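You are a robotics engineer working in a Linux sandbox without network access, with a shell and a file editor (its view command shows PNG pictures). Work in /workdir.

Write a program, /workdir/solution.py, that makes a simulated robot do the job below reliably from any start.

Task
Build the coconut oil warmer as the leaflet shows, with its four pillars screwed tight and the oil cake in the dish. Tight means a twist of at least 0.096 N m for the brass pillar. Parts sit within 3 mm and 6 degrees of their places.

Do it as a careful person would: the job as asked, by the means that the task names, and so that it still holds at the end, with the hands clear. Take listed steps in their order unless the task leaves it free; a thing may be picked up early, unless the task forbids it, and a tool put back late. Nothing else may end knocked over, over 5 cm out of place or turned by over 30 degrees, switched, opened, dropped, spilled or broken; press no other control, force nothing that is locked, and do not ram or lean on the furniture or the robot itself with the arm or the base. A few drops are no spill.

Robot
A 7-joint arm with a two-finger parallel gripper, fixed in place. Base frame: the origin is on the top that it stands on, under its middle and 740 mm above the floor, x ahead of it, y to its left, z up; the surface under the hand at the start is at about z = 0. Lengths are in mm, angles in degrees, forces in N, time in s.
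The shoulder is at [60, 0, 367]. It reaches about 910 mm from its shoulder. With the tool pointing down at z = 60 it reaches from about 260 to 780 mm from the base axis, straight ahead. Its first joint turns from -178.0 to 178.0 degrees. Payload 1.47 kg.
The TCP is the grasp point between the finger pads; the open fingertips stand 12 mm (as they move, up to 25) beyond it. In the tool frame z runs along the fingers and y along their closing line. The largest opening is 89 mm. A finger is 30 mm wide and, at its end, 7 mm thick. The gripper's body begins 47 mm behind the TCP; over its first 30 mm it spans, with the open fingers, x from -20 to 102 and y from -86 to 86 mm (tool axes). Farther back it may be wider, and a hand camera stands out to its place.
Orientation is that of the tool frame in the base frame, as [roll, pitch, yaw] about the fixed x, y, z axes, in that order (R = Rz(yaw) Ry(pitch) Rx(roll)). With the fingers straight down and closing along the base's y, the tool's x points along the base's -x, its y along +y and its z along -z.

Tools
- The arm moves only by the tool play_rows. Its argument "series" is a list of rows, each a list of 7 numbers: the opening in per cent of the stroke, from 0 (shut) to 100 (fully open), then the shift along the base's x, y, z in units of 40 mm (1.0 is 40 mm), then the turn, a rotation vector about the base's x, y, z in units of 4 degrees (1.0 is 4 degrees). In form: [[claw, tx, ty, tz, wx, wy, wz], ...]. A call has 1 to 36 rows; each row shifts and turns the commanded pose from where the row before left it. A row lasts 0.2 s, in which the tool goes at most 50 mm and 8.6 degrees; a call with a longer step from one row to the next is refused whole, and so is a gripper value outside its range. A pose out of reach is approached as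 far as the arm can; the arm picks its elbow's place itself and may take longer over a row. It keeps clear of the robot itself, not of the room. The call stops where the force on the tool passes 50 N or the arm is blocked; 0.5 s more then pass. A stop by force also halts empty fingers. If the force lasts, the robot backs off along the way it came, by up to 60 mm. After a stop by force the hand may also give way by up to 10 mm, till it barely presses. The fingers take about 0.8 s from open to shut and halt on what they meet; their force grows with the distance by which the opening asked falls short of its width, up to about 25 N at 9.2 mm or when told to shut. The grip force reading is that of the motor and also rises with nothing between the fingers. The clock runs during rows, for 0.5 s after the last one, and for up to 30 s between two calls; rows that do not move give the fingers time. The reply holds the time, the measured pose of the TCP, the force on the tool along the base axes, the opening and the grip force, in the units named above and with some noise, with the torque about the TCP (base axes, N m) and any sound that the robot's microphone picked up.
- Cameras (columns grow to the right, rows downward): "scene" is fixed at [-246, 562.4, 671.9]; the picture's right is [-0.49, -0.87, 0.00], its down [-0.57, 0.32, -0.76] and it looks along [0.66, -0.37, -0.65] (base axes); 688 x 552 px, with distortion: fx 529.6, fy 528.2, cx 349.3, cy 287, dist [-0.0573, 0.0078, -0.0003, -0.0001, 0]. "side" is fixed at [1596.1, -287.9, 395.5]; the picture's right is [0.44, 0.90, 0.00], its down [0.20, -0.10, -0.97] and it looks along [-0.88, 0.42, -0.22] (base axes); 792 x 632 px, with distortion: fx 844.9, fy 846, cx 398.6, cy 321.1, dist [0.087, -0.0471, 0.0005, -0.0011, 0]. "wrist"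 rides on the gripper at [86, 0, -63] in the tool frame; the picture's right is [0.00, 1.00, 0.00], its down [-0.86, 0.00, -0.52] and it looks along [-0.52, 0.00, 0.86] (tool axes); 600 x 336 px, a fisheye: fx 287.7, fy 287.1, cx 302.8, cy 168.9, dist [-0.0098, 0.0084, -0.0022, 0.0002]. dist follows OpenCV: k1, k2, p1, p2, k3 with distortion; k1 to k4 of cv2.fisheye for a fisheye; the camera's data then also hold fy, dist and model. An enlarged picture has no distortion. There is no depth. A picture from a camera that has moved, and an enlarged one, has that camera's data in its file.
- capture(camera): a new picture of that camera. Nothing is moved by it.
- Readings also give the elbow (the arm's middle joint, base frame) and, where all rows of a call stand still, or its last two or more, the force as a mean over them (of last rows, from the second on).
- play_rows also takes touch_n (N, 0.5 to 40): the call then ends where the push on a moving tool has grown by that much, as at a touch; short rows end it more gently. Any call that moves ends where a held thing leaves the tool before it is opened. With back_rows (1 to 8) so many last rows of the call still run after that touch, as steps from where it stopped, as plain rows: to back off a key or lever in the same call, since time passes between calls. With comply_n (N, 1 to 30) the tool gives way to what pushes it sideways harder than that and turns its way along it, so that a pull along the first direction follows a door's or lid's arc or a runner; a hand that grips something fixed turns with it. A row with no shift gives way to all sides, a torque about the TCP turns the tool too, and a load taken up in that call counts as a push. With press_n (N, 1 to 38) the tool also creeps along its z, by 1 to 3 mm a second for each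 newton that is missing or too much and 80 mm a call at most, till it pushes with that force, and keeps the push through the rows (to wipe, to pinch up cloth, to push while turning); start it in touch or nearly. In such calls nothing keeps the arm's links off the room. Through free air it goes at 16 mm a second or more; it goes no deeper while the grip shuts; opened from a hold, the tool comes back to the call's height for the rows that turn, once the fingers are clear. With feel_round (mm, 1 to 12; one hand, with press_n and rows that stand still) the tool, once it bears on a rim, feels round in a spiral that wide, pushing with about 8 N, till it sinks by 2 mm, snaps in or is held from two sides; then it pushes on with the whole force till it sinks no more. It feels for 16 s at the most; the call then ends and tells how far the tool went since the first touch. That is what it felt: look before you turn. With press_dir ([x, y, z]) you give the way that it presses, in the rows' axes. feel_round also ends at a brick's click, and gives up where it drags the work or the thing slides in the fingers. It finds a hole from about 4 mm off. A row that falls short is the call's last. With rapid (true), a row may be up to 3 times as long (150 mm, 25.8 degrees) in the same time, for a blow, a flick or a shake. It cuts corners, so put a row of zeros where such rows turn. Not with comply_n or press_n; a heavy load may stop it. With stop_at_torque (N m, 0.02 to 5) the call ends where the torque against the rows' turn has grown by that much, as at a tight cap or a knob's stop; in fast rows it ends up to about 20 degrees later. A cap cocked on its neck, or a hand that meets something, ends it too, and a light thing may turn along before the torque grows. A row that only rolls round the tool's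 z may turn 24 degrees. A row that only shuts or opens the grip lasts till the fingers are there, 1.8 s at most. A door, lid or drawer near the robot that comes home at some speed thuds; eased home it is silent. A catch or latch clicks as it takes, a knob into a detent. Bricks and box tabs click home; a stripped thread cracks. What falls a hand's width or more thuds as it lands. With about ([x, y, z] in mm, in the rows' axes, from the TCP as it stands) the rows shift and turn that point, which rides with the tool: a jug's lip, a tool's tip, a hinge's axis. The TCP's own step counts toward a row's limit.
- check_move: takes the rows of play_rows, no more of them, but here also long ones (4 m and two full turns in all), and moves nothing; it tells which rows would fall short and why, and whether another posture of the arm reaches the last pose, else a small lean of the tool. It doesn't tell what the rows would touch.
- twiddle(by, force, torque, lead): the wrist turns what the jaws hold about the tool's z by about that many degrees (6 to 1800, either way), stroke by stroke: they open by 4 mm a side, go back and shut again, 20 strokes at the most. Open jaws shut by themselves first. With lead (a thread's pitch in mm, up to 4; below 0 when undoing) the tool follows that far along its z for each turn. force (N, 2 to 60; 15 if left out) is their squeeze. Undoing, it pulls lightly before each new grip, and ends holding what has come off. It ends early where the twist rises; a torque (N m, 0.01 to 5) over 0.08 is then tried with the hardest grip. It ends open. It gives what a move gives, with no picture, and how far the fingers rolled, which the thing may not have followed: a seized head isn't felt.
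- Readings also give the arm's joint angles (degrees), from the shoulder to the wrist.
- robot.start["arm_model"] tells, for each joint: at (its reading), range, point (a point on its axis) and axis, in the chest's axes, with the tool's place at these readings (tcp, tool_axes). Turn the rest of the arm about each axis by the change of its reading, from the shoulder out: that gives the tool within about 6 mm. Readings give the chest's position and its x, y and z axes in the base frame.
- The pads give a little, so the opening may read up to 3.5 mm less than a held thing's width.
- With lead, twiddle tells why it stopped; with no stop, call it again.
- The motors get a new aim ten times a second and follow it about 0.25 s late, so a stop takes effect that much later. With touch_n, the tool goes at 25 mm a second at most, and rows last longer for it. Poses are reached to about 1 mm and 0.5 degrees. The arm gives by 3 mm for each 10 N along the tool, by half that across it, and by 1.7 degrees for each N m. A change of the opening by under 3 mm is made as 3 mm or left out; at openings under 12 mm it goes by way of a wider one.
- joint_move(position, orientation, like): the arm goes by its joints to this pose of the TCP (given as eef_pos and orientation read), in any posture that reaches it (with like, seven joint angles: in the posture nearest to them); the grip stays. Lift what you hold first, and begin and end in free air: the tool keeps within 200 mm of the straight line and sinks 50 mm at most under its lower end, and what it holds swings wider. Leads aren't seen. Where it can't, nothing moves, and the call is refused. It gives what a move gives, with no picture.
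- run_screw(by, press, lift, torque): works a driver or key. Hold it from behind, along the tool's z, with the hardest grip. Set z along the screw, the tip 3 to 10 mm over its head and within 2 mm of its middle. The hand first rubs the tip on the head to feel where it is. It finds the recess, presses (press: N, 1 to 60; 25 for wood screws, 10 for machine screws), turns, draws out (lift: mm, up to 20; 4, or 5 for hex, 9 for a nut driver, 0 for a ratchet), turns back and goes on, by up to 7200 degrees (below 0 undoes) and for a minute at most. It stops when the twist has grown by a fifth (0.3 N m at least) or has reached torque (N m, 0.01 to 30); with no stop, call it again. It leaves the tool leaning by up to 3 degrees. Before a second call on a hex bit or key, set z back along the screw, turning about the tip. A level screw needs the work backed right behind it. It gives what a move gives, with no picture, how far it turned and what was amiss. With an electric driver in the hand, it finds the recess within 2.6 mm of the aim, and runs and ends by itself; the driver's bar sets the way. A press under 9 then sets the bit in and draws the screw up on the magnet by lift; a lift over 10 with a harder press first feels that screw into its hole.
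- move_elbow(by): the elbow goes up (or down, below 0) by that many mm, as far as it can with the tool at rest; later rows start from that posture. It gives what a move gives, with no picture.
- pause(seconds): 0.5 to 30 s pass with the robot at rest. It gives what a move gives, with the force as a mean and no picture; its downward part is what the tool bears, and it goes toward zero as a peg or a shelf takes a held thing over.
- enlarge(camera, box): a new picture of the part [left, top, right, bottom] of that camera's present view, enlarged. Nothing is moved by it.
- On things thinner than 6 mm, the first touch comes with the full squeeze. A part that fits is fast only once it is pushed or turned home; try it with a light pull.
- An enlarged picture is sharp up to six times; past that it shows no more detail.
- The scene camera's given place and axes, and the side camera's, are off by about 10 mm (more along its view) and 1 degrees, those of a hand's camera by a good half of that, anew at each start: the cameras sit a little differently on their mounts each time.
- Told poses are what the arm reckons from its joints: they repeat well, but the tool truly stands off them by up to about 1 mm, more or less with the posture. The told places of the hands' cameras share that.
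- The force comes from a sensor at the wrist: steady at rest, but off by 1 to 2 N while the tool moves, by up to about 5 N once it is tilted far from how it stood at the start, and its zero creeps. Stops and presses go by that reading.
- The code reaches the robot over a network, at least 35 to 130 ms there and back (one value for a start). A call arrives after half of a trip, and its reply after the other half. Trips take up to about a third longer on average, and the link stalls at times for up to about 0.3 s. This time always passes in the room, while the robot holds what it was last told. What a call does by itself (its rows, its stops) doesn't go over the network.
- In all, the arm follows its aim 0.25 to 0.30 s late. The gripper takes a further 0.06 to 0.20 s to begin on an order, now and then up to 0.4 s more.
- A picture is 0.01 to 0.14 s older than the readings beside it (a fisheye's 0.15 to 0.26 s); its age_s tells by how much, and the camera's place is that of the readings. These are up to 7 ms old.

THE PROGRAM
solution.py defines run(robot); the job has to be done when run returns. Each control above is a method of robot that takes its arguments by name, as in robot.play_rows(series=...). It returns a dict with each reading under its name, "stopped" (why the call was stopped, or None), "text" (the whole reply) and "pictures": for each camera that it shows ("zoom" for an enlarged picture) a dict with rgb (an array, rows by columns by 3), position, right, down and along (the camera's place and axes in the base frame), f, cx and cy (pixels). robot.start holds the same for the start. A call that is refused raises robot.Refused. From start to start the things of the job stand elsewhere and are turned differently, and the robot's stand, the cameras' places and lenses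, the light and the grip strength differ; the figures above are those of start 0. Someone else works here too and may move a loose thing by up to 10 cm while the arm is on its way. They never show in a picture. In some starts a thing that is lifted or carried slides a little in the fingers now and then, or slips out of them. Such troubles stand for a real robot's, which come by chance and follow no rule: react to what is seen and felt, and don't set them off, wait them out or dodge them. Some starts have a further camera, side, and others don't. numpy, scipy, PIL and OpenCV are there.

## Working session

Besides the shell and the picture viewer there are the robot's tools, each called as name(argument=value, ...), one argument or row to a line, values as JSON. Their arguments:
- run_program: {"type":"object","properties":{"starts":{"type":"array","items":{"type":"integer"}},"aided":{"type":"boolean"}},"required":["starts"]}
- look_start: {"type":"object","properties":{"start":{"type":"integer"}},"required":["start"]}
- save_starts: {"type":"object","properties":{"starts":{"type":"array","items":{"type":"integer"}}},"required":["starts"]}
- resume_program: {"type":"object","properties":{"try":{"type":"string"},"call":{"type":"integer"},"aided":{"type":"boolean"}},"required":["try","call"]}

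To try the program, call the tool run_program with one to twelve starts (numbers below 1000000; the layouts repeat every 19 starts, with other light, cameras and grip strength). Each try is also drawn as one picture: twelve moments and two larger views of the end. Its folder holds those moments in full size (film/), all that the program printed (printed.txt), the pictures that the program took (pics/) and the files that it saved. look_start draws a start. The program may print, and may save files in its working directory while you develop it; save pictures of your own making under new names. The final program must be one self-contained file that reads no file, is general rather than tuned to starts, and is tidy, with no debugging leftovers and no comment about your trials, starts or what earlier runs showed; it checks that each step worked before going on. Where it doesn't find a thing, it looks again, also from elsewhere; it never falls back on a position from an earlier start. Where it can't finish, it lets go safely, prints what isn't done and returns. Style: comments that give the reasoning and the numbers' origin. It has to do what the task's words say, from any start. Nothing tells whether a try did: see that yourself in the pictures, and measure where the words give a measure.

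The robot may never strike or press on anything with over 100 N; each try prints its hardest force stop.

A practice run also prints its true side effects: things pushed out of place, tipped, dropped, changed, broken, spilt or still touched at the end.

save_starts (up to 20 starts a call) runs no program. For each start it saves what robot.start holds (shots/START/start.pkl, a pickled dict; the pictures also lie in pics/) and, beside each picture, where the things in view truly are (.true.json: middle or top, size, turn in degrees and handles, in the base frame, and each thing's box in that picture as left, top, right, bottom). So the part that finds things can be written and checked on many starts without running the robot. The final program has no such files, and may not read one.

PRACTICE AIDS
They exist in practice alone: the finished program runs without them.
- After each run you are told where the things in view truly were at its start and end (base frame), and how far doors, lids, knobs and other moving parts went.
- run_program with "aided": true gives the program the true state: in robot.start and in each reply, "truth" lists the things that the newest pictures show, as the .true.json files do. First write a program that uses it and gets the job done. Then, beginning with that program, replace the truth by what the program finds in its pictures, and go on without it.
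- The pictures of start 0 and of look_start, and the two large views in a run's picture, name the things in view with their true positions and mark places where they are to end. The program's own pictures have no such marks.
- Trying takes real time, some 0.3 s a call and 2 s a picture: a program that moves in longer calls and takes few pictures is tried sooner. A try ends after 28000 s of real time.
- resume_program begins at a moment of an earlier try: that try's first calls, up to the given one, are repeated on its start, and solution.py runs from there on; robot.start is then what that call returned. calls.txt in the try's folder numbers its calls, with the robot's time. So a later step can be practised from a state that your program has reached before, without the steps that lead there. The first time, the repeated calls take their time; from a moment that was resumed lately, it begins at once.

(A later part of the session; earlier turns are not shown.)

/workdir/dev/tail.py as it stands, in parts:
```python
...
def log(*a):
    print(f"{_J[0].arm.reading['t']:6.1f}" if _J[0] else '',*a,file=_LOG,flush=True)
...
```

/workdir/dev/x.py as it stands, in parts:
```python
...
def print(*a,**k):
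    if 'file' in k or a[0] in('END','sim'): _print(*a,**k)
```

run_program(
  starts=[0,2,3,5,6,7,9,12,13,14,16,18],
  aided=true,
)

```text
start 0: the program ran to its end; ended at 1517 s after 988 calls; force stops 0; side effects: none; picture: runs/026_start0/film.png
truly, at the start (base frame, mm): slate base middle [425.0, 219.0, 23.0], turned -92.0 degrees; candle cup middle [275.0, 182.0, 7.0], turned 93.0 degrees; tealight middle [553.0, 68.0, 9.0], turned 138.0 degrees; glass chimney middle [842.0, 289.0, 28.0], turned 140.0 degrees; top plate middle [632.0, 302.0, 16.0], turned 3.0 degrees; teal dish middle [268.0, -6.0, 21.0], turned 129.0 degrees; coconut oil cake middle [43.0, 372.0, 9.0], turned -141.0 degrees; teal lid middle [707.0, 434.0, 15.0], turned -36.0 degrees; round brush middle [180.0, 341.0, 69.0], turned 19.0 degrees; oil dipper middle [233.0, 359.0, 63.0], turned 19.0 degrees; brass pillar middle [144.0, 270.0, 50.0], turned 19.0 degrees; brass pillar middle [197.0, 288.0, 50.0], turned 19.0 degrees; brass pillar middle [251.0, 306.0, 50.0], turned 19.0 degrees; brass pillar middle [127.0, 323.0, 50.0], turned 19.0 degrees; plate rest middle [632.0, 302.0, 6.0], turned 3.0 degrees; leaflet middle [336.0, 528.0, 133.0], turned 2.0 degrees
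truly, at the end (base frame, mm): slate base middle [426.0, 219.0, 23.0], turned -92.0 degrees; candle cup middle [427.0, 246.0, 27.0], turned -35.0 degrees; tealight middle [428.0, 246.0, 35.0], turned 147.0 degrees; glass chimney middle [428.0, 246.0, 48.0], turned 175.0 degrees; top plate middle [561.0, 293.0, 19.0], turned 2.0 degrees; teal dish middle [268.0, -6.0, 21.0], turned 129.0 degrees; coconut oil cake middle [43.0, 372.0, 9.0], turned -141.0 degrees; teal lid middle [707.0, 434.0, 15.0], turned -36.0 degrees; round brush middle [180.0, 341.0, 69.0], turned 19.0 degrees; oil dipper middle [233.0, 359.0, 63.0], turned 19.0 degrees; brass pillar middle [471.0, 199.0, 65.0], turned -39.0 degrees; brass pillar middle [379.0, 203.0, 65.0], turned -40.0 degrees; brass pillar middle [383.0, 295.0, 65.0], turned 50.0 degrees; brass pillar middle [475.0, 291.0, 65.0], turned -2.0 degrees; plate rest middle [630.0, 308.0, 6.0], turned 4.0 degrees
pillar:160 pillar:277 pillar:161 cup:67 chimney:74 FAIL plate it keeps coming out wrong
sim 1516.5 real 2152 elbow [ 98. 519.  11. 140.]

start 2: the program ran to its end; ended at 1696 s after 1167 calls; force stops 0; side effects: none; picture: runs/026_start2/film.png
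truly, at the start (base frame, mm): slate base middle [433.0, 284.0, 23.0], turned 73.0 degrees; candle cup middle [283.0, 296.0, 7.0], turned 178.0 degrees; tealight middle [437.0, 77.0, 9.0], turned -176.0 degrees; glass chimney middle [47.0, 314.0, 28.0], turned -177.0 degrees; top plate middle [220.0, 59.0, 16.0], turned -179.0 degrees; teal dish middle [845.0, 174.0, 21.0], turned -46.0 degrees; coconut oil cake middle [690.0, 6.0, 9.0], turned 54.0 degrees; teal lid middle [178.0, 281.0, 15.0], turned -149.0 degrees; round brush middle [666.0, 211.0, 69.0], turned 159.0 degrees; oil dipper middle [613.0, 231.0, 63.0], turned 159.0 degrees; brass pillar middle [738.0, 244.0, 50.0], turned 159.0 degrees; brass pillar middle [686.0, 264.0, 50.0], turned 159.0 degrees; brass pillar middle [633.0, 284.0, 50.0], turned 159.0 degrees; brass pillar middle [718.0, 191.0, 50.0], turned 159.0 degrees; leaflet middle [463.0, -145.0, 133.0], turned 177.0 degrees; plate rest middle [220.0, 59.0, 6.0], turned -179.0 degrees
truly, at the end (base frame, mm): slate base middle [433.0, 284.0, 23.0], turned 73.0 degrees; candle cup middle [425.0, 257.0, 27.0], turned 70.0 degrees; tealight middle [426.0, 257.0, 35.0], turned -126.0 degrees; glass chimney middle [425.0, 257.0, 48.0], turned 168.0 degrees; top plate middle [426.0, 257.0, 102.0], turned 163.0 degrees; teal dish middle [425.0, 257.0, 117.0], turned -22.0 degrees; coconut oil cake middle [425.0, 257.0, 119.0], turned -11.0 degrees; teal lid middle [425.0, 257.0, 147.0], turned 174.0 degrees; round brush middle [423.0, 370.0, 84.0], turned -151.0 degrees; oil dipper middle [488.0, 350.0, 78.0], turned 93.0 degrees; brass pillar middle [701.0, 227.0, 31.0], turned 88.0 degrees; brass pillar middle [482.0, 288.0, 65.0],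 turned 157.0 degrees; brass pillar middle [456.0, 200.0, 65.0], turned 130.0 degrees; brass pillar middle [368.0, 226.0, 65.0], turned 155.0 degrees; parts block middle [675.0, 238.0, 11.0], turned 159.0 degrees; plate rest middle [220.0, 59.0, 6.0], turned -179.0 degrees
FAIL pillar the hand has no way to the pillar pillar:180 pillar:123 pillar:260 cup:62 tealight:49 chimney:85 plate:58 cake:67 dipper:68 brush:134
sim 1694.8 real 2390 elbow [137. 212.  13.  72.]

start 3: the program ran to its end; ended at 1887 s after 1258 calls; force stops 0; side effects: none; picture: runs/026_start3/film.png
truly, at the start (base frame, mm): slate base middle [422.0, 105.0, 23.0], turned -173.0 degrees; candle cup middle [443.0, 367.0, 7.0], turned 109.0 degrees; tealight middle [221.0, 248.0, 9.0], turned -178.0 degrees; glass chimney middle [296.0, 322.0, 28.0], turned 160.0 degrees; top plate middle [210.0, 136.0, 16.0], turned -172.0 degrees; teal dish middle [688.0, 119.0, 21.0], turned 81.0 degrees; coconut oil cake middle [831.0, 177.0, 9.0], turned -130.0 degrees; teal lid middle [192.0, -4.0, 15.0], turned -151.0 degrees; round brush middle [595.0, 265.0, 69.0], turned -161.0 degrees; oil dipper middle [542.0, 247.0, 63.0], turned -161.0 degrees; brass pillar middle [630.0, 337.0, 50.0], turned -161.0 degrees; brass pillar middle [577.0, 318.0, 50.0], turned -161.0 degrees; brass pillar middle [524.0, 300.0, 50.0], turned -161.0 degrees; brass pillar middle [648.0, 284.0, 50.0], turned -161.0 degrees; plate rest middle [210.0, 136.0, 6.0], turned -172.0 degrees; leaflet middle [492.0, -167.0, 133.0], turned 168.0 degrees
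truly, at the end (base frame, mm): slate base middle [421.0, 104.0, 23.0], turned -173.0 degrees; candle cup middle [449.0, 107.0, 27.0], turned 92.0 degrees; tealight middle [448.0, 106.0, 35.0], turned 87.0 degrees; glass chimney middle [450.0, 106.0, 48.0], turned 123.0 degrees; top plate middle [449.0, 106.0, 102.0], turned 97.0 degrees; teal dish middle [449.0, 106.0, 117.0], turned 90.0 degrees; coconut oil cake middle [448.0, 105.0, 119.0], turned -99.0 degrees; teal lid middle [449.0, 105.0, 147.0], turned -165.0 degrees; round brush middle [345.0, 61.0, 84.0], turned -144.0 degrees; oil dipper middle [338.0, 128.0, 78.0], turned -167.0 degrees; brass pillar middle [409.0, 56.0, 65.0], turned 99.0 degrees; brass pillar middle [398.0, 148.0, 65.0], turned 157.0 degrees; brass pillar middle [490.0, 158.0, 65.0], turned 129.0 degrees; brass pillar middle [500.0, 67.0, 65.0], turned -38.0 degrees; plate rest middle [209.0, 136.0, 6.0], turned -171.0 degrees; leaflet middle [492.0, -167.0, 133.0], turned 168.0 degrees
pillar:180 pillar:171 pillar:488 cup:53 tealight:60 chimney:50 dish:61 cake:53 lid:48 brush:75
sim 1886.3 real 2603 elbow [ 91. 175.   8.  41.]

start 5: the program ran to its end; ended at 1070 s after 439 calls; force stops 0; side effects: none; picture: runs/026_start5/film.png
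truly, at the start (base frame, mm): slate base middle [515.0, 311.0, 23.0], turned -92.0 degrees; candle cup middle [543.0, 102.0, 7.0], turned 104.0 degrees; tealight middle [870.0, 24.0, 9.0], turned -137.0 degrees; glass chimney middle [661.0, 303.0, 28.0], turned -162.0 degrees; top plate middle [807.0, 292.0, 16.0], turned 24.0 degrees; teal dish middle [204.0, -13.0, 21.0], turned -13.0 degrees; coconut oil cake middle [303.0, 359.0, 9.0], turned -167.0 degrees; teal lid middle [697.0, 51.0, 15.0], turned -69.0 degrees; round brush middle [292.0, 233.0, 69.0], turned -4.0 degrees; oil dipper middle [348.0, 229.0, 63.0], turned -4.0 degrees; brass pillar middle [232.0, 181.0, 50.0], turned -4.0 degrees; brass pillar middle [288.0, 177.0, 50.0], turned -4.0 degrees; brass pillar middle [344.0, 173.0, 50.0], turned -4.0 degrees; brass pillar middle [236.0, 237.0, 50.0], turned -4.0 degrees; parts block middle [290.0, 205.0, 11.0], turned -4.0 degrees; leaflet middle [446.0, 594.0, 133.0], turned 1.0 degrees
truly, at the end (base frame, mm): slate base middle [515.0, 311.0, 23.0], turned -92.0 degrees; candle cup middle [543.0, 102.0, 7.0], turned 104.0 degrees; tealight middle [870.0, 24.0, 9.0], turned -137.0 degrees; glass chimney middle [661.0, 303.0, 28.0], turned -162.0 degrees; top plate middle [807.0, 292.0, 16.0], turned 24.0 degrees; teal dish middle [204.0, -14.0, 21.0], turned -13.0 degrees; coconut oil cake middle [344.0, 365.0, 9.0], turned 154.0 degrees; teal lid middle [697.0, 51.0, 15.0], turned -69.0 degrees; round brush middle [292.0, 233.0, 69.0], turned -4.0 degrees; oil dipper middle [348.0, 229.0, 63.0], turned -4.0 degrees; brass pillar middle [560.0, 291.0, 65.0], turned 10.0 degrees; brass pillar middle [456.0, 0.0, 45.0], turned 24.0 degrees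; brass pillar middle [472.0, 387.0, 65.0], turned -23.0 degrees; brass pillar middle [431.0, 101.0, 45.0], turned 59.0 degrees; parts block middle [290.0, 205.0, 11.0], turned -4.0 degrees; plate rest middle [807.0, 292.0, 6.0], turned 24.0 degrees
pillar:160 FAIL pillar there is no clear way for the arm FAIL pillar there is no clear way for the arm
sim 1070.2 real 1909 elbow [ 75. 523.   5.  67.]

start 6: the program ran to its end; ended at 1962 s after 1543 calls; force stops 0; side effects: none; picture: runs/026_start6/film.png
truly, at the start (base frame, mm): slate base middle [517.0, -164.0, 23.0], turned 128.0 degrees; candle cup middle [503.0, 162.0, 7.0], turned 117.0 degrees; tealight middle [798.0, -178.0, 9.0], turned -150.0 degrees; glass chimney middle [883.0, -72.0, 28.0], turned -165.0 degrees; top plate middle [678.0, 59.0, 16.0], turned -18.0 degrees; teal dish middle [183.0, 29.0, 21.0], turned -9.0 degrees; coconut oil cake middle [45.0, -176.0, 9.0], turned -145.0 degrees; teal lid middle [828.0, 94.0, 15.0], turned 15.0 degrees; round brush middle [371.0, 125.0, 69.0], turned -28.0 degrees; oil dipper middle [420.0, 98.0, 63.0], turned -28.0 degrees; brass pillar middle [295.0, 102.0, 50.0], turned -28.0 degrees; brass pillar middle [344.0, 75.0, 50.0], turned -28.0 degrees; brass pillar middle [394.0, 49.0, 50.0], turned -28.0 degrees; brass pillar middle [321.0, 151.0, 50.0], turned -28.0 degrees; leaflet middle [401.0, 311.0, 133.0], turned 2.0 degrees; parts block middle [358.0, 100.0, 11.0], turned -28.0 degrees
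truly, at the end (base frame, mm): slate base middle [517.0, -164.0, 23.0], turned 129.0 degrees; candle cup middle [535.0, -186.0, 27.0], turned 57.0 degrees; tealight middle [535.0, -186.0, 35.0], turned 180.0 degrees; glass chimney middle [535.0, -187.0, 48.0], turned -176.0 degrees; top plate middle [630.0, -72.0, 14.0], turned -36.0 degrees; teal dish middle [183.0, 29.0, 21.0], turned -9.0 degrees; coconut oil cake middle [45.0, -176.0, 9.0], turned -145.0 degrees; teal lid middle [828.0, 94.0, 15.0], turned 15.0 degrees; round brush middle [371.0, 125.0, 69.0], turned -28.0 degrees; oil dipper middle [420.0, 98.0, 63.0], turned -28.0 degrees; brass pillar middle [470.0, -178.0, 65.0], turned -88.0 degrees; brass pillar middle [542.0, -121.0, 65.0], turned -124.0 degrees; brass pillar middle [599.0, -193.0, 65.0], turned -87.0 degrees; brass pillar middle [527.0, -250.0, 65.0], turned -61.0 degrees; plate rest middle [678.0, 59.0, 6.0], turned -18.0 degrees
pillar:167 pillar:164 pillar:164 cup:50 tealight:83 FAIL plate it keeps coming out wrong
sim 1961.0 real 2959 elbow [126. 415.  14.  46.]

start 7: the program ran to its end; ended at 1026 s after 1967 calls; force stops 0; side effects: none; picture: runs/026_start7/film.png
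truly, at the start (base frame, mm): slate base middle [404.0, 337.0, 23.0], turned 148.0 degrees; candle cup middle [567.0, 124.0, 7.0], turned 42.0 degrees; tealight middle [448.0, 122.0, 9.0], turned -118.0 degrees; glass chimney middle [723.0, 358.0, 28.0], turned 7.0 degrees; top plate middle [519.0, 496.0, 16.0], turned 20.0 degrees; teal dish middle [178.0, 56.0, 21.0], turned 179.0 degrees; coconut oil cake middle [291.0, -71.0, 9.0], turned 157.0 degrees; teal lid middle [646.0, 212.0, 15.0], turned 84.0 degrees; round brush middle [232.0, 207.0, 69.0], turned 40.0 degrees; oil dipper middle [275.0, 242.0, 63.0], turned 40.0 degrees; brass pillar middle [225.0, 128.0, 50.0], turned 40.0 degrees; brass pillar middle [268.0, 164.0, 50.0], turned 40.0 degrees; brass pillar middle [311.0, 199.0, 50.0], turned 40.0 degrees; brass pillar middle [189.0, 171.0, 50.0], turned 40.0 degrees; parts block middle [250.0, 185.0, 11.0], turned 40.0 degrees; leaflet middle [265.0, 610.0, 133.0], turned 46.0 degrees
truly, at the end (base frame, mm): slate base middle [403.0, 336.0, 23.0], turned 148.0 degrees; candle cup middle [567.0, 124.0, 7.0], turned 42.0 degrees; tealight middle [448.0, 122.0, 9.0], turned -118.0 degrees; glass chimney middle [723.0, 358.0, 28.0], turned 7.0 degrees; top plate middle [519.0, 496.0, 16.0], turned 20.0 degrees; teal dish middle [178.0, 56.0, 21.0], turned 179.0 degrees; coconut oil cake middle [291.0, -71.0, 9.0], turned 157.0 degrees; teal lid middle [646.0, 212.0, 15.0], turned 84.0 degrees; round brush middle [232.0, 207.0, 69.0], turned 40.0 degrees; oil dipper middle [275.0, 242.0, 63.0], turned 40.0 degrees; brass pillar middle [364.0, 307.0, 65.0], turned 58.0 degrees; brass pillar middle [604.0, 313.0, 9.0], turned -89.0 degrees; brass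 pillar middle [395.0, 3.0, 45.0], turned 56.0 degrees; brass pillar middle [189.0, 171.0, 50.0], turned 40.0 degrees; parts block middle [250.0, 185.0, 11.0], turned 40.0 degrees
FAIL pillar there is no clear way for the arm FAIL pillar the fingers met something on their way down
sim 1026.0 real 3114 elbow [244. 268.  45. 175.]

start 9: the program ran to its end; ended at 1151 s after 1630 calls; force stops 0; side effects: none; picture: runs/026_start9/film.png
truly, at the start (base frame, mm): slate base middle [426.0, 304.0, 23.0], turned 84.0 degrees; candle cup middle [339.0, 134.0, 7.0], turned -50.0 degrees; tealight middle [28.0, 331.0, 9.0], turned 3.0 degrees; glass chimney middle [262.0, 330.0, 28.0], turned 94.0 degrees; top plate middle [211.0, 149.0, 16.0], turned 147.0 degrees; teal dish middle [752.0, 170.0, 21.0], turned -152.0 degrees; coconut oil cake middle [616.0, 338.0, 9.0], turned -24.0 degrees; teal lid middle [342.0, 29.0, 15.0], turned 83.0 degrees; round brush middle [486.0, 44.0, 69.0], turned -180.0 degrees; oil dipper middle [430.0, 43.0, 63.0], turned -180.0 degrees; brass pillar middle [542.0, 100.0, 50.0], turned -180.0 degrees; brass pillar middle [486.0, 100.0, 50.0], turned -180.0 degrees; brass pillar middle [430.0, 99.0, 50.0], turned -180.0 degrees; brass pillar middle [542.0, 44.0, 50.0], turned -180.0 degrees; leaflet middle [365.0, -124.0, 133.0], turned -180.0 degrees; parts block middle [486.0, 72.0, 11.0], turned -180.0 degrees
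truly, at the end (base frame, mm): slate base middle [426.0, 304.0, 23.0], turned 84.0 degrees; candle cup middle [339.0, 134.0, 7.0], turned -50.0 degrees; tealight middle [28.0, 331.0, 9.0], turned 3.0 degrees; glass chimney middle [262.0, 330.0, 28.0], turned 94.0 degrees; top plate middle [211.0, 149.0, 16.0], turned 147.0 degrees; teal dish middle [752.0, 170.0, 21.0], turned -152.0 degrees; coconut oil cake middle [616.0, 338.0, 9.0], turned -24.0 degrees; teal lid middle [342.0, 29.0, 15.0], turned 83.0 degrees; round brush middle [486.0, 43.0, 69.0], turned -180.0 degrees; oil dipper middle [437.0, 36.0, 62.0], turned 180.0 degrees; brass pillar middle [407.0, 344.0, 43.0], turned -161.0 degrees; brass pillar middle [474.0, 317.0, 65.0], turned 158.0 degrees; brass pillar middle [420.0, 62.0, 31.0], turned 168.0 degrees; brass pillar middle [542.0, 44.0, 50.0], turned -180.0 degrees; parts block middle [486.0, 71.0, 11.0], turned -180.0 degrees; plate rest middle [211.0, 149.0, 6.0], turned 147.0 degrees
FAIL pillar it keeps coming out wrong pillar:156 FAIL pillar there is no way to put the pillar down
sim 1151.4 real 2858 elbow [189. 231.  66.  48.]

start 12: the program ran to its end; ended at 789 s after 472 calls; force stops 0; side effects: none; picture: runs/026_start12/film.png
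truly, at the start (base frame, mm): slate base middle [542.0, 63.0, 23.0], turned 87.0 degrees; candle cup middle [445.0, 383.0, 7.0], turned 173.0 degrees; tealight middle [149.0, 256.0, 9.0], turned 74.0 degrees; glass chimney middle [285.0, 323.0, 28.0], turned 156.0 degrees; top plate middle [305.0, 66.0, 16.0], turned 159.0 degrees; teal dish middle [868.0, 36.0, 21.0], turned 147.0 degrees; coconut oil cake middle [630.0, 360.0, 9.0], turned 145.0 degrees; teal lid middle [384.0, 233.0, 15.0], turned 171.0 degrees; round brush middle [752.0, 199.0, 69.0], turned -173.0 degrees; oil dipper middle [696.0, 192.0, 63.0], turned -173.0 degrees; brass pillar middle [800.0, 261.0, 50.0], turned -173.0 degrees; brass pillar middle [745.0, 254.0, 50.0], turned -173.0 degrees; brass pillar middle [689.0, 247.0, 50.0], turned -173.0 degrees; brass pillar middle [807.0, 205.0, 50.0], turned -173.0 degrees
truly, at the end (base frame, mm): slate base middle [541.0, 63.0, 23.0], turned 87.0 degrees; candle cup middle [445.0, 383.0, 7.0], turned 173.0 degrees; tealight middle [149.0, 256.0, 9.0], turned 74.0 degrees; glass chimney middle [285.0, 323.0, 28.0], turned 156.0 degrees; top plate middle [305.0, 66.0, 16.0], turned 159.0 degrees; teal dish middle [868.0, 36.0, 21.0], turned 147.0 degrees; coconut oil cake middle [630.0, 360.0, 9.0], turned 145.0 degrees; teal lid middle [384.0, 233.0, 15.0], turned 171.0 degrees; round brush middle [752.0, 199.0, 69.0], turned -173.0 degrees; oil dipper middle [696.0, 192.0, 63.0], turned -173.0 degrees; brass pillar middle [496.0, 83.0, 65.0], turned -171.0 degrees; brass pillar middle [725.0, 108.0, 9.0], turned 125.0 degrees; brass pillar middle [586.0, 202.0, 17.0], turned -173.0 degrees; brass pillar middle [807.0, 205.0, 50.0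], turned -173.0 degrees; parts block middle [748.0, 226.0, 11.0], turned -173.0 degrees; plate rest middle [305.0, 66.0, 6.0], turned 159.0 degrees
pillar:186 FAIL pillar there is no clear way for the arm FAIL pillar there is no clear way for the arm
sim 789.3 real 1346 elbow [209. 158.  14. 122.]

start 13: the program ran to its end; ended at 1695 s after 1147 calls; force stops 0; side effects: none; picture: runs/026_start13/film.png
truly, at the start (base frame, mm): slate base middle [376.0, 354.0, 23.0], turned 96.0 degrees; candle cup middle [157.0, 316.0, 7.0], turned -70.0 degrees; tealight middle [175.0, 392.0, 9.0], turned 58.0 degrees; glass chimney middle [276.0, 543.0, 28.0], turned 1.0 degrees; top plate middle [189.0, 196.0, 16.0], turned 170.0 degrees; teal dish middle [573.0, 199.0, 21.0], turned -127.0 degrees; coconut oil cake middle [784.0, 235.0, 9.0], turned -111.0 degrees; teal lid middle [-4.0, 330.0, 15.0], turned -153.0 degrees; round brush middle [652.0, 291.0, 69.0], turned 176.0 degrees; oil dipper middle [596.0, 294.0, 63.0], turned 176.0 degrees; brass pillar middle [712.0, 343.0, 50.0], turned 176.0 degrees; brass pillar middle [656.0, 347.0, 50.0], turned 176.0 degrees; brass pillar middle [600.0, 350.0, 50.0], turned 176.0 degrees; brass pillar middle [708.0, 287.0, 50.0], turned 176.0 degrees; parts block middle [654.0, 319.0, 11.0], turned 176.0 degrees; leaflet middle [383.0, -42.0, 133.0], turned 174.0 degrees
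truly, at the end (base frame, mm): slate base middle [377.0, 354.0, 23.0], turned 96.0 degrees; candle cup middle [380.0, 326.0, 27.0], turned -132.0 degrees; tealight middle [380.0, 326.0, 35.0], turned 131.0 degrees; glass chimney middle [380.0, 326.0, 48.0], turned -119.0 degrees; top plate middle [380.0, 326.0, 102.0], turned 6.0 degrees; teal dish middle [565.0, 188.0, 29.0], turned -121.0 degrees; coconut oil cake middle [784.0, 235.0, 9.0], turned -111.0 degrees; teal lid middle [-4.0, 330.0, 15.0], turned -153.0 degrees; round brush middle [652.0, 290.0, 69.0], turned 176.0 degrees; oil dipper middle [596.0, 294.0, 63.0], turned 176.0 degrees; brass pillar middle [329.0, 367.0, 65.0], turned -167.0 degrees; brass pillar middle [420.0, 377.0, 65.0], turned -178.0 degrees; brass pillar middle [430.0, 285.0, 65.0], turned 153.0 degrees; brass pillar middle [339.0, 275.0, 65.0], turned -175.0 degrees; leaflet middle [383.0, -42.0, 133.0], turned 174.0 degrees; parts block middle [654.0, 318.0, 11.0], turned 176.0 degrees
pillar:164 pillar:166 cup:47 tealight:47 chimney:58 plate:117 FAIL dish it keeps coming out wrong
sim 1693.6 real 2231 elbow [217. 106.  65. 176.]

start 14: the program ran to its end; ended at 849 s after 436 calls; force stops 0; side effects: none; picture: runs/026_start14/film.png
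truly, at the start (base frame, mm): slate base middle [429.0, 196.0, 23.0], turned -45.0 degrees; candle cup middle [355.0, 407.0, 7.0], turned -32.0 degrees; tealight middle [280.0, 459.0, 9.0], turned -124.0 degrees; glass chimney middle [115.0, 425.0, 28.0], turned 47.0 degrees; top plate middle [219.0, 187.0, 16.0], turned 178.0 degrees; teal dish middle [654.0, 78.0, 21.0], turned -126.0 degrees; coconut oil cake middle [590.0, 426.0, 9.0], turned -1.0 degrees; teal lid middle [49.0, 289.0, 15.0], turned 150.0 degrees; round brush middle [676.0, 206.0, 69.0], turned -180.0 degrees; oil dipper middle [620.0, 206.0, 63.0], turned -180.0 degrees; brass pillar middle [732.0, 262.0, 50.0], turned -180.0 degrees; brass pillar middle [676.0, 262.0, 50.0], turned -180.0 degrees; brass pillar middle [620.0, 262.0, 50.0], turned -180.0 degrees; brass pillar middle [732.0, 206.0, 50.0], turned -180.0 degrees; plate rest middle [219.0, 187.0, 6.0], turned 178.0 degrees
truly, at the end (base frame, mm): slate base middle [429.0, 195.0, 23.0], turned -45.0 degrees; candle cup middle [359.0, 414.0, 7.0], turned -32.0 degrees; tealight middle [280.0, 459.0, 9.0], turned -124.0 degrees; glass chimney middle [115.0, 425.0, 28.0], turned 47.0 degrees; top plate middle [219.0, 187.0, 16.0], turned 178.0 degrees; teal dish middle [654.0, 78.0, 21.0], turned -126.0 degrees; coconut oil cake middle [590.0, 426.0, 9.0], turned -1.0 degrees; teal lid middle [49.0, 289.0, 15.0], turned 150.0 degrees; round brush middle [675.0, 206.0, 69.0], turned -180.0 degrees; oil dipper middle [619.0, 205.0, 63.0], turned -180.0 degrees; brass pillar middle [474.0, 215.0, 65.0], turned -172.0 degrees; brass pillar middle [409.0, 150.0, 65.0], turned 151.0 degrees; brass pillar middle [344.0, 216.0, 65.0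], turned 112.0 degrees; brass pillar middle [769.0, 206.0, 24.0], turned 23.0 degrees; plate rest middle [219.0, 187.0, 6.0], turned 178.0 degrees; parts block middle [675.0, 234.0, 11.0], turned -180.0 degrees
pillar:167 pillar:126 pillar:167 FAIL pillar there is no way to put the pillar down FAIL cup the fingers met something on their way down
sim 849.2 real 1207 elbow [ 85. 368.   1.  38.]

start 16: the program ran to its end; ended at 901 s after 577 calls; force stops 0; side effects: none; picture: runs/026_start16/film.png
truly, at the start (base frame, mm): slate base middle [511.0, 126.0, 23.0], turned 95.0 degrees; candle cup middle [337.0, 188.0, 7.0], turned 116.0 degrees; tealight middle [528.0, -45.0, 9.0], turned -83.0 degrees; glass chimney middle [204.0, 271.0, 28.0], turned -70.0 degrees; top plate middle [326.0, -23.0, 16.0], turned 158.0 degrees; teal dish middle [775.0, -108.0, 21.0], turned -15.0 degrees; coconut oil cake middle [629.0, 334.0, 9.0], turned 159.0 degrees; teal lid middle [173.0, -66.0, 15.0], turned 170.0 degrees; round brush middle [714.0, 103.0, 69.0], turned 180.0 degrees; oil dipper middle [658.0, 103.0, 63.0], turned 180.0 degrees; brass pillar middle [770.0, 158.0, 50.0], turned 180.0 degrees; brass pillar middle [714.0, 159.0, 50.0], turned 180.0 degrees; brass pillar middle [658.0, 159.0, 50.0], turned 180.0 degrees; brass pillar middle [770.0, 102.0, 50.0], turned 180.0 degrees; plate rest middle [326.0, -23.0, 6.0], turned 158.0 degrees; parts block middle [714.0, 131.0, 11.0], turned 180.0 degrees
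truly, at the end (base frame, mm): slate base middle [510.0, 125.0, 23.0], turned 94.0 degrees; candle cup middle [337.0, 188.0, 7.0], turned 116.0 degrees; tealight middle [528.0, -45.0, 9.0], turned -83.0 degrees; glass chimney middle [204.0, 271.0, 28.0], turned -70.0 degrees; top plate middle [326.0, -23.0, 16.0], turned 158.0 degrees; teal dish middle [775.0, -108.0, 21.0], turned -15.0 degrees; coconut oil cake middle [629.0, 334.0, 9.0], turned 159.0 degrees; teal lid middle [173.0, -66.0, 15.0], turned 170.0 degrees; round brush middle [714.0, 103.0, 69.0], turned 180.0 degrees; oil dipper middle [658.0, 103.0, 63.0], turned 180.0 degrees; brass pillar middle [463.0, 140.0, 65.0], turned 153.0 degrees; brass pillar middle [362.0, 293.0, 9.0], turned 163.0 degrees; brass pillar middle [502.0, 206.0, 65.0], turned -15.0 degrees; brass pillar middle [770.0, 102.0, 50.0], turned 180.0 degrees; parts block middle [714.0, 131.0, 11.0], turned 180.0 degrees; plate rest middle [326.0, -23.0, 6.0], turned 158.0 degrees
pillar:168 FAIL pillar the pillar won't go down into its place FAIL pillar there is no clear way for the arm
sim 900.7 real 1535 elbow [130. 266.  22. 131.]

start 18: the program ran to its end; ended at 1410 s after 837 calls; force stops 0; side effects: none; picture: runs/026_start18/film.png
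truly, at the start (base frame, mm): slate base middle [465.0, 282.0, 23.0], turned 179.0 degrees; candle cup middle [457.0, 151.0, 7.0], turned 157.0 degrees; tealight middle [276.0, 372.0, 9.0], turned 139.0 degrees; glass chimney middle [442.0, 486.0, 28.0], turned -155.0 degrees; top plate middle [215.0, 239.0, 16.0], turned 179.0 degrees; teal dish middle [722.0, 501.0, 21.0], turned -78.0 degrees; coconut oil cake middle [679.0, 5.0, 9.0], turned -31.0 degrees; teal lid middle [330.0, 478.0, 15.0], turned 140.0 degrees; round brush middle [699.0, 258.0, 69.0], turned -163.0 degrees; oil dipper middle [646.0, 241.0, 63.0], turned -163.0 degrees; brass pillar middle [736.0, 327.0, 50.0], turned -163.0 degrees; brass pillar middle [683.0, 311.0, 50.0], turned -163.0 degrees; brass pillar middle [629.0, 295.0, 50.0], turned -163.0 degrees; brass pillar middle [753.0, 274.0, 50.0], turned -163.0 degrees; leaflet middle [405.0, -25.0, 133.0], turned 178.0 degrees
truly, at the end (base frame, mm): slate base middle [465.0, 282.0, 23.0], turned 179.0 degrees; candle cup middle [493.0, 281.0, 27.0], turned 94.0 degrees; tealight middle [492.0, 280.0, 35.0], turned 84.0 degrees; glass chimney middle [494.0, 282.0, 48.0], turned -127.0 degrees; top plate middle [493.0, 280.0, 102.0], turned 179.0 degrees; teal dish middle [493.0, 281.0, 117.0], turned -78.0 degrees; coconut oil cake middle [494.0, 280.0, 119.0], turned -52.0 degrees; teal lid middle [494.0, 280.0, 147.0], turned 109.0 degrees; round brush middle [568.0, 145.0, 8.0], turned 103.0 degrees; oil dipper middle [386.0, 318.0, 78.0], turned -169.0 degrees; brass pillar middle [446.0, 236.0, 65.0], turned -176.0 degrees; brass pillar middle [448.0, 328.0, 65.0], turned 163.0 degrees; brass pillar middle [540.0, 326.0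, 65.0], turned 150.0 degrees; brass pillar middle [538.0, 234.0, 65.0], turned -149.0 degrees; leaflet middle [405.0, -25.0, 133.0], turned 178.0 degrees; parts block middle [691.0, 284.0, 11.0], turned -163.0 degrees
pillar:160 pillar:124 cup:50 tealight:11 plate:65 dish:46 cake:55 lid:46 dipper:11 FAIL brush there is no clear way for the arm
sim 1409.9 real 2042 elbow [ 98. 169.   4.  37.]
```

```bash
cd /workdir/dev; cat > fl.py <<'EOF'
import sys,re
# prints the log from each failing drop to its FAIL, without fit lines, repeats folded
for run in sys.argv[2:]:
    L=open(f'/workdir/runs/{run}/log.txt').read().split('\n'); print('==',run)
    for i,l in enumerate(L):
        if ' FAIL ' in l:
            j=max(k for k in range(i) if ' DROP ' in L[k] or ' DONE ' in L[k] or ' FAIL ' in L[k] or 'prepare' in L[k])
            out=[re.sub(r' +',' ',re.sub(r'\(\d+s\)|; the commanded.*','',x))[:150] for x in L[j:i+1] if ' fit ' not in x and 'ELBOW' not in x]
            n=int(sys.argv[1]); print('\n'.join(out if len(out)<=n+3 else out[:n]+[f'... {len(out)-n-3} more']+out[-3:])); print()
EOF
python3 fl.py 16 026_start5 026_start12 026_start18 026_start16 026_start7
```

```text
== 026_start5
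 283.6 DROP pillar 32.0 [320. 190. 159.] 0.0
 283.6 #149 try_travel TROUBLE a move was stopped: the held thing left the tool
 285.1 #150 recover [323. 36. 269. 6. -0. -1.] w0.0 g19.3 e-47 
 288.5 #171 spot_fallen pillar FOUND [271.16 9.69 9. ] lean 90 
 288.5 #172 choose_grasp pillar [211. 3. 29. 1. -5. -0.] open 34 theta 95 out [40. 0. 20.] 
 315.3 #188 pick pillar [252. 2. 49. 1. -5. -0.] w17.8 g24.6 e50 
 315.3 #188 choose_seating pillar NONE 
 315.3 #188 choose_seating pillar NONE 
 315.3 #189 choose_seating pillar [644. 16. 29. -0. -4. -3.] fall 0 RELAY 
 327.9 #199 play_rows {'touch_n': 4} eef_pos: [680.2, 178.0, 29.2] | wrist_force: [0.6, 0.0, 0.1] | width: 17.8 | stopped in row 5: TOUCH
 329.5 #199 lower pillar True off [0.85 0.08 0.1 ] lean 89.8 F [0.6, 0.0, 0.1] 
 335.2 #204 choose_grasp pillar [637. 16. 30. -0. 45. 0.] open 34 theta 45 out [ 0. 0. 45.] 
 360.4 #224 pick pillar [639. 16. 75. 1. 45. -0.] w17.8 g24.6 e-31 
 360.4 #225 choose_seating pillar [ 485. 35. 76. -157. -41. -0.] fall 0 
 360.4 #225 try_travel NO WAY [639. 16. 75. 0. 45. 0.] [ 485. 35. 156. -157. -41. -0.] 
 360.4 #225 advance TROUBLE there is no clear way for the arm
... 18 more
 526.7 #240 try_travel NO WAY [639. 16. 200. 1. 45. -0.] [ 485. 35. 156. -157. -41. -0.] 
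 526.7 #240 advance TROUBLE there is no clear way for the arm
 526.7 FAIL pillar there is no clear way for the arm

 769.6 DROP pillar 32.0 [257. 266. 131.] 0.0
 769.6 #336 try_travel TROUBLE a move was stopped: the held thing left the tool
 774.0 #338 recover [332. 53. 320. -17. -1. 0.] w0.0 g19.1 e-44 
 777.4 #359 spot_fallen pillar FOUND [302.2 373.97 9. ] lean 90 
 789.4 #365 choose_grasp pillar [ 456. 60. 33. -139. 44. 14.] open 34 theta 45 out [ 0. 0. 45.] 
 832.5 #393 pick pillar [ 455. 59. 78. -139. 44. 14.] w17.8 g24.9 e61 
 832.5 #394 choose_seating pillar [609. 38. 90. 160. -45. -1.] fall 0 
 832.5 #394 try_travel NO WAY [ 455. 60. 78. -139. 44. 14.] [609. 38. 170. 160. -45. -1.] 
 832.5 #394 advance TROUBLE there is no clear way for the arm
 865.9 #396 recover [ 456. 59. 104. -139. 44. 14.] w17.8 g25.2 e58 
 865.9 #397 choose_seating pillar [609. 38. 90. 160. -45. -1.] fall 0 
 865.9 #397 try_travel NO WAY [ 456. 59. 103. -139. 44. 14.] [609. 38. 170. 160. -45. -1.] 
 865.9 #397 advance TROUBLE there is no clear way for the arm
 899.2 #399 recover [ 455. 59. 128. -139. 44. 14.] w17.8 g25.0 e57 
 899.2 #400 choose_seating pillar [609. 38. 90. 160. -45. -1.] fall 0 
 899.2 #400 try_travel NO WAY [ 456. 59. 128. -139. 44. 14.] [609. 38. 170. 160. -45. -1.] 
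... 11 more
 999.1 #409 try_travel NO WAY [ 455. 59. 203. -139. 44. 14.] [609. 38. 170. 160. -45. -1.] 
 999.1 #409 advance TROUBLE there is no clear way for the arm
 999.1 FAIL pillar there is no clear way for the arm

== 026_start12
 309.9 DROP pillar 32.0 [604. 141. 181.] 0.0
 309.9 #148 try_travel TROUBLE a move was stopped: the held thing left the tool
 311.5 #149 recover [562. 14. 290. 18. 5. 0.] w0.0 g22.0 e9 
 314.9 #169 spot_fallen pillar FOUND [671.2 120.12 9. ] lean 90 
 314.9 #170 choose_grasp pillar [623. 11. 26. -54. -0. -0.] open 34 theta 90 out [ -0. -40. 20.] 
 345.9 #188 pick pillar [616. 7. 46. -50. 0. -0.] w17.7 g27.4 e11 
 345.9 #188 choose_seating pillar NONE 
 345.9 #188 choose_seating pillar NONE 
 345.9 #189 choose_seating pillar [ 670. 4. 27. -150. 0. 2.] fall 1 RELAY 
 359.1 #199 lower pillar True off [ 0.08 -0.03 1.35] lean 90.2 F [0.0, 0.2, -1.9] 
 364.8 #204 choose_grasp pillar [663. 3. 29. 30. 50. 0.] open 34 theta 40 out [ 0. 0. 45.] 
 413.3 #235 play_rows {} eef_pos: [722.4, 37.2, 74.6] | wrist_force: [-0.5, 0.5, -0.9] | width: 0.0 | stopped in row 8: the held thing left the tool
 415.6 #235 pick TROUBLE a move was stopped: stopped in row 8: the held thing left the tool
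 420.0 #237 recover [613. 0. 126. 34. 50. -0.] w0.0 g23.0 e-30 
 428.9 #252 spot_fallen pillar FOUND [698.67 91.04 9. ] lean 90 
 428.9 #253 choose_grasp pillar [639. 8. 30. 25. 45. -0.] open 34 theta 45 out [ 0. 0. 45.] 
... 18 more
 510.6 #284 try_travel NO WAY [640. 8. 175. 26. 45. -0.] [517. 9. 155. 158. -42. -0.] 
 510.6 #284 advance TROUBLE there is no clear way for the arm
 510.6 FAIL pillar there is no clear way for the arm

 510.6 FAIL pillar there is no clear way for the arm
 522.7 #287 recover [640. 8. 200. 26. 45. -0.] w18.0 g27.9 e5 
 522.7 #288 choose_seating pillar [587. 38. 51. 162. -42. -0.] fall 0 RELAY 
 522.7 #288 try_travel NO WAY [640. 8. 200. 26. 45. -0.] [587. 38. 131. 162. -42. -0.] 
 522.7 #289 play_rows {'touch_n': 4} eef_pos: [693.5, 86.6, 29.6] | wrist_force: [-0.4, 0.3, -0.5] | width: 17.7 | stopped in row 36: TOUCH
 547.2 #291 let_go [588. 6. 85. 28. 45. -0.] w27.2 g0.1 e6 
 547.2 #293 choose_grasp pillar [677. 21. 74. 56. -0. -0.] open 34 theta 0 out [ 0. 0. 45.] 
 547.2 #293 try_travel NO WAY [589. 6. 85. 28. 45. -0.] [677. 21. 154. 56. -0. -0.] 
 547.2 #293 pick TROUBLE there is no clear way for the arm
 563.7 #295 recover [588. 6. 110. 28. 45. -0.] w27.2 g0.1 e6 
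 563.7 #296 choose_grasp pillar [677. 21. 74. 56. -0. -0.] open 34 theta 0 out [ 0. 0. 45.] 
 563.7 #296 try_travel NO WAY [588. 6. 110. 28. 45. -0.] [677. 21. 154. 56. -0. -0.] 
 563.7 #296 pick TROUBLE there is no clear way for the arm
 576.6 #298 recover [588. 6. 135. 28. 45. -0.] w27.2 g0.0 e5 
 576.6 #299 choose_grasp pillar [677. 21. 74. 56. -0. -0.] open 34 theta 0 out [ 0. 0. 45.] 
 605.1 #318 pick pillar [677. 21. 119. 55. -0. 0.] w18.0 g27.9 e24 
... 42 more
 745.4 #462 try_travel NO WAY [569. 22. 425. 70. -0. -0.] [640. 8. 86. 27. 45. 0.] 
 745.4 #462 pick TROUBLE there is no clear way for the arm
 745.4 FAIL pillar there is no clear way for the arm

== 026_start18
1288.5 DROP brush 32.0 [578. 210. 128.] 0.0
1288.5 #773 try_travel TROUBLE a move was stopped: the held thing left the tool
1290.1 #774 recover [560. 22. 290. -5. 0. 0.] w0.0 g18.1 e32 
1293.5 #794 spot_fallen brush FOUND [567.55 145.13 7.8 ] lean 90 
1293.5 #795 choose_grasp brush [489. 16. 29. -3. 45. -0.] open 32 theta 45 out [ 0. 0. 45.] 
1322.0 #812 pick brush [489. 16. 73. -4. 45. 0.] w12.9 g22.7 e-6 
1322.0 #813 choose_seating brush [391. 39. 123. 149. -43. 0.] fall 0 
1322.0 #813 try_travel NO WAY [489. 16. 74. -4. 45. 0.] [391. 39. 203. 149. -43. 0.] 
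1322.0 #813 advance TROUBLE there is no clear way for the arm
1329.8 #815 recover [489. 16. 98. -4. 45. 0.] w12.9 g23.3 e-5 
1329.8 #816 choose_seating brush [391. 39. 123. 149. -43. 0.] fall 0 
1329.8 #816 try_travel NO WAY [489. 16. 98. -4. 45. 0.] [391. 39. 203. 149. -43. 0.] 
1329.8 #816 advance TROUBLE there is no clear way for the arm
1337.4 #818 recover [489. 16. 124. -4. 45. 0.] w12.9 g22.6 e-3 
1337.4 #819 choose_seating brush [391. 39. 123. 149. -43. 0.] fall 0 
1337.4 #819 try_travel NO WAY [489. 16. 123. -4. 45. 0.] [391. 39. 203. 149. -43. 0.] 
... 11 more
1360.1 #828 try_travel NO WAY [489. 16. 199. -4. 45. 0.] [391. 39. 203. 149. -43. 0.] 
1360.1 #828 advance TROUBLE there is no clear way for the arm
1360.1 FAIL brush there is no clear way for the arm

== 026_start16
 296.5 DROP pillar 15.0 [554. 148. 45.] 0.0
 296.5 #159 lower TROUBLE a move was stopped: the held thing left the tool
 301.0 #161 recover [515. 17. 234. -2. 0. -1.] w0.0 g22.1 e7 
 304.5 #181 spot_fallen pillar FOUND [548.33 147.63 73.5 ] lean 180 
 304.5 #182 choose_grasp pillar [504. 17. 93. 3. 50. -0.] open 34 theta 130 out [ 0. 0. 45.] 
 320.3 #188 pick pillar [443. 16. 145. 3. 50. 0.] w33.8 g0.0 e51 
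 326.1 #203 spot_fallen pillar FOUND [512.58 144.6 47.18] lean 66 
 326.1 #204 choose_grasp pillar [477. 18. 67. -13. 26. -0.] open 34 theta 40 out [40. 0. 20.] 
 350.6 #218 pick TROUBLE the arm fell short of a pose
 353.8 #220 recover [515. 17. 112. -12. 26. -0.] w17.5 g27.9 e-56 
 353.8 #221 choose_seating pillar [498. 17. 75. 158. -40. 0.] fall 0 
 353.8 #221 try_travel NO WAY [515. 17. 112. -12. 26. -0.] [498. 17. 155. 158. -40. 0.] 
 353.8 #221 advance TROUBLE there is no clear way for the arm
 376.8 #223 recover [516. 17. 137. -12. 26. -0.] w17.5 g27.6 e-52 
 376.8 #224 choose_seating pillar [498. 17. 75. 158. -40. 0.] fall 0 
 408.6 #247 play_rows {'touch_n': 4} eef_pos: [536.8, 148.4, 71.9] | wrist_force: [-0.9, 1.1, -0.2] | width: 17.5 | stopped in row 9: TOUCH
... 39 more
 603.8 #401 lower pillar False off [ 0.28 -0.01 -3.75] lean 90.0 F [-0.5, -1.3, -0.7] 
 603.8 #401 advance TROUBLE the pillar won't go down into its place
 603.8 FAIL pillar the pillar won't go down into its place

 603.8 FAIL pillar the pillar won't go down into its place
 607.3 #404 recover [440. 44. 64. -0. 45. -1.] w17.5 g26.9 e102 
 607.3 #404 choose_seating pillar NONE 
 607.3 #405 choose_seating pillar [436. 45. 43. 28. 45. -0.] fall 0 RELAY 
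 623.6 #418 lower pillar False off [ 0.22 0.77 -4.2 ] lean 89.9 F [0.6, -1.5, -0.9] 
 623.6 #419 play_rows {'touch_n': 4} eef_pos: [367.5, 311.4, 30.1] | wrist_force: [0.5, -1.9, 1.1] | width: 17.5 | stopped in row 4: TOUCH
 628.7 #421 let_go [388. 42. 86. 32. 45. -1.] w25.8 g0.1 e5 
 628.7 #423 check_move {} would fall short: row 7, 8, 9, 10, 11, 12 (row 7: the arm is stretched; short by 46.0 mm and 0.0 degrees; another posture of
 628.7 #424 check_move {} would fall short: row 7, 8, 9, 10, 11, 12 (row 7: the arm is stretched; short by 46.0 mm and 0.0 degrees; another posture of
 628.7 #425 check_move {} would fall short: row 7, 8, 9, 10, 11, 12 (row 7: the arm is stretched; short by 46.0 mm and 0.0 degrees; another posture of
 628.7 #426 check_move {} would fall short: row 7, 8, 9, 10, 11, 12 (row 7: the arm is stretched; short by 47.0 mm and 0.0 degrees; another posture of
 628.7 #427 choose_grasp pillar [619. 15. 74. -85. -0. -0.] open 34 theta 0 out [ 0. 0. 45.] 
 668.7 #455 pick pillar [618. 15. 119. -85. 1. -0.] w17.9 g27.9 e82 
 668.7 #456 choose_grasp pillar [618. 15. 119. -5. 0. -0.] open 34 theta 0 out [-0. 0. 45.] 
 675.4 #461 pick pillar [617. 15. 200. -6. 0. 0.] w17.9 g27.8 e47 
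 675.4 #462 choose_grasp pillar [617. 15. 201. -5. 0. 1.] open 34 theta 0 out [ 0. -0. 45.] 
... 43 more
 858.7 #567 try_travel NO WAY [488. 25. 549. 70. 0. 0.] [367. 39. 86. 34. 45. -0.] 
 858.7 #567 pick TROUBLE there is no clear way for the arm
 858.7 FAIL pillar there is no clear way for the arm

== 026_start7
 257.3 DROP pillar 32.0 [383. 298. 131.] 0.0
 257.3 #119 try_travel TROUBLE a move was stopped: the held thing left the tool
 261.7 #121 recover [439. 43. 321. -34. 0. -0.] w0.0 g21.7 e-4 
 265.6 #141 spot_fallen pillar FOUND [417.05 252.11 29. ] lean 90 
 265.6 #142 choose_grasp pillar [437. 36. 50. -84. -15. -0.] open 34 theta 75 out [ 0. 0. 45.] 
 301.7 #162 pick pillar [437. 36. 94. -84. -15. -0.] w18.0 g28.5 e8 
 301.7 #162 choose_seating pillar NONE 
 301.7 #162 choose_seating pillar NONE 
 301.7 #163 choose_seating pillar [632. 30. 30. 150. -15. 1.] fall 0 RELAY 
 329.9 #181 play_rows {'touch_n': 4} eef_pos: [609.1, 314.3, 30.0] | wrist_force: [0.2, 0.0, -0.2] | width: 18.0 | stopped in row 5: TOUCH
 331.4 #181 lower pillar True off [0.43 0.36 0.05] lean 90.1 F [0.2, 0.0, -0.2] 
 337.4 #186 choose_grasp pillar [623. 30. 30. -30. 45. 0.] open 34 theta 45 out [ 0. 0. 45.] 
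 378.4 #215 pick pillar [620. 30. 74. -29. 45. -1.] w17.7 g28.1 e131 
 378.4 #216 choose_seating pillar [ 502. 47. 76. -158. -43. 0.] fall 0 
 378.4 #216 try_travel NO WAY [620. 30. 75. -30. 45. -0.] [ 502. 47. 156. -158. -43. 0.] 
 378.4 #216 advance TROUBLE there is no clear way for the arm
... 18 more
 426.1 #231 try_travel NO WAY [620. 30. 199. -29. 45. -1.] [ 502. 47. 156. -158. -43. 0.] 
 426.1 #231 advance TROUBLE there is no clear way for the arm
 426.1 FAIL pillar there is no clear way for the arm

 426.1 FAIL pillar there is no clear way for the arm
 437.0 #234 recover [620. 30. 225. -29. 45. -1.] w17.7 g27.7 e212 
 437.0 #235 choose_seating pillar [354. 0. 52. 0. -43. 0.] fall 0 RELAY 
 437.0 #235 try_travel NO WAY [620. 30. 225. -29. 45. -1.] [354. 0. 132. 0. -43. 0.] 
 447.4 #237 play_rows {'touch_n': 4} eef_pos: [599.5, 308.8, 29.5] | wrist_force: [-0.2, -0.3, 0.0] | width: 17.7 | stopped in row 5: TOUCH
 453.3 #239 let_go [570. 33. 86. -32. 45. -0.] w27.3 g0.1 e126 
 453.3 #241 choose_grasp pillar [319. 38. 74. -49. -0. -0.] open 34 theta 0 out [ 0. 0. 45.] 
 453.3 #241 try_travel NO WAY [571. 33. 86. -33. 45. -0.] [319. 38. 154. -49. -0. -0.] 
 453.3 #241 pick TROUBLE there is no clear way for the arm
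 467.2 #243 recover [570. 33. 111. -33. 45. -0.] w27.3 g0.1 e128 
 467.2 #244 choose_grasp pillar [319. 38. 74. -49. -0. -0.] open 34 theta 0 out [ 0. 0. 45.] 
 498.2 #265 pick pillar [319. 38. 119. -49. 2. 0.] w18.0 g28.2 e-43 
 498.2 #266 choose_grasp pillar [319. 38. 119. 1. -0. 0.] open 34 theta 0 out [ 0. 0. 45.] 
 504.3 #271 pick pillar [318. 38. 198. 1. -0. -0.] w18.0 g27.6 e-63 
 504.3 #272 choose_grasp pillar [317. 38. 198. 2. -2. 0.] open 34 theta 0 out [ 1. 1. 45.] 
 509.6 #277 pick pillar [319. 38. 278. 2. -2. 0.] w18.0 g27.9 e-40 
... 1335 more
 990.3 #1945 play_rows {'touch_n': 6} eef_pos: [612.3, 309.3, 45.1] | wrist_force: [-0.6, 0.3, 1.2] | width: 17.7 | stopped in row 15: TOUCH
 993.8 #1945 pick TROUBLE the fingers met something on their way down
 993.8 FAIL pillar the fingers met something on their way down
```

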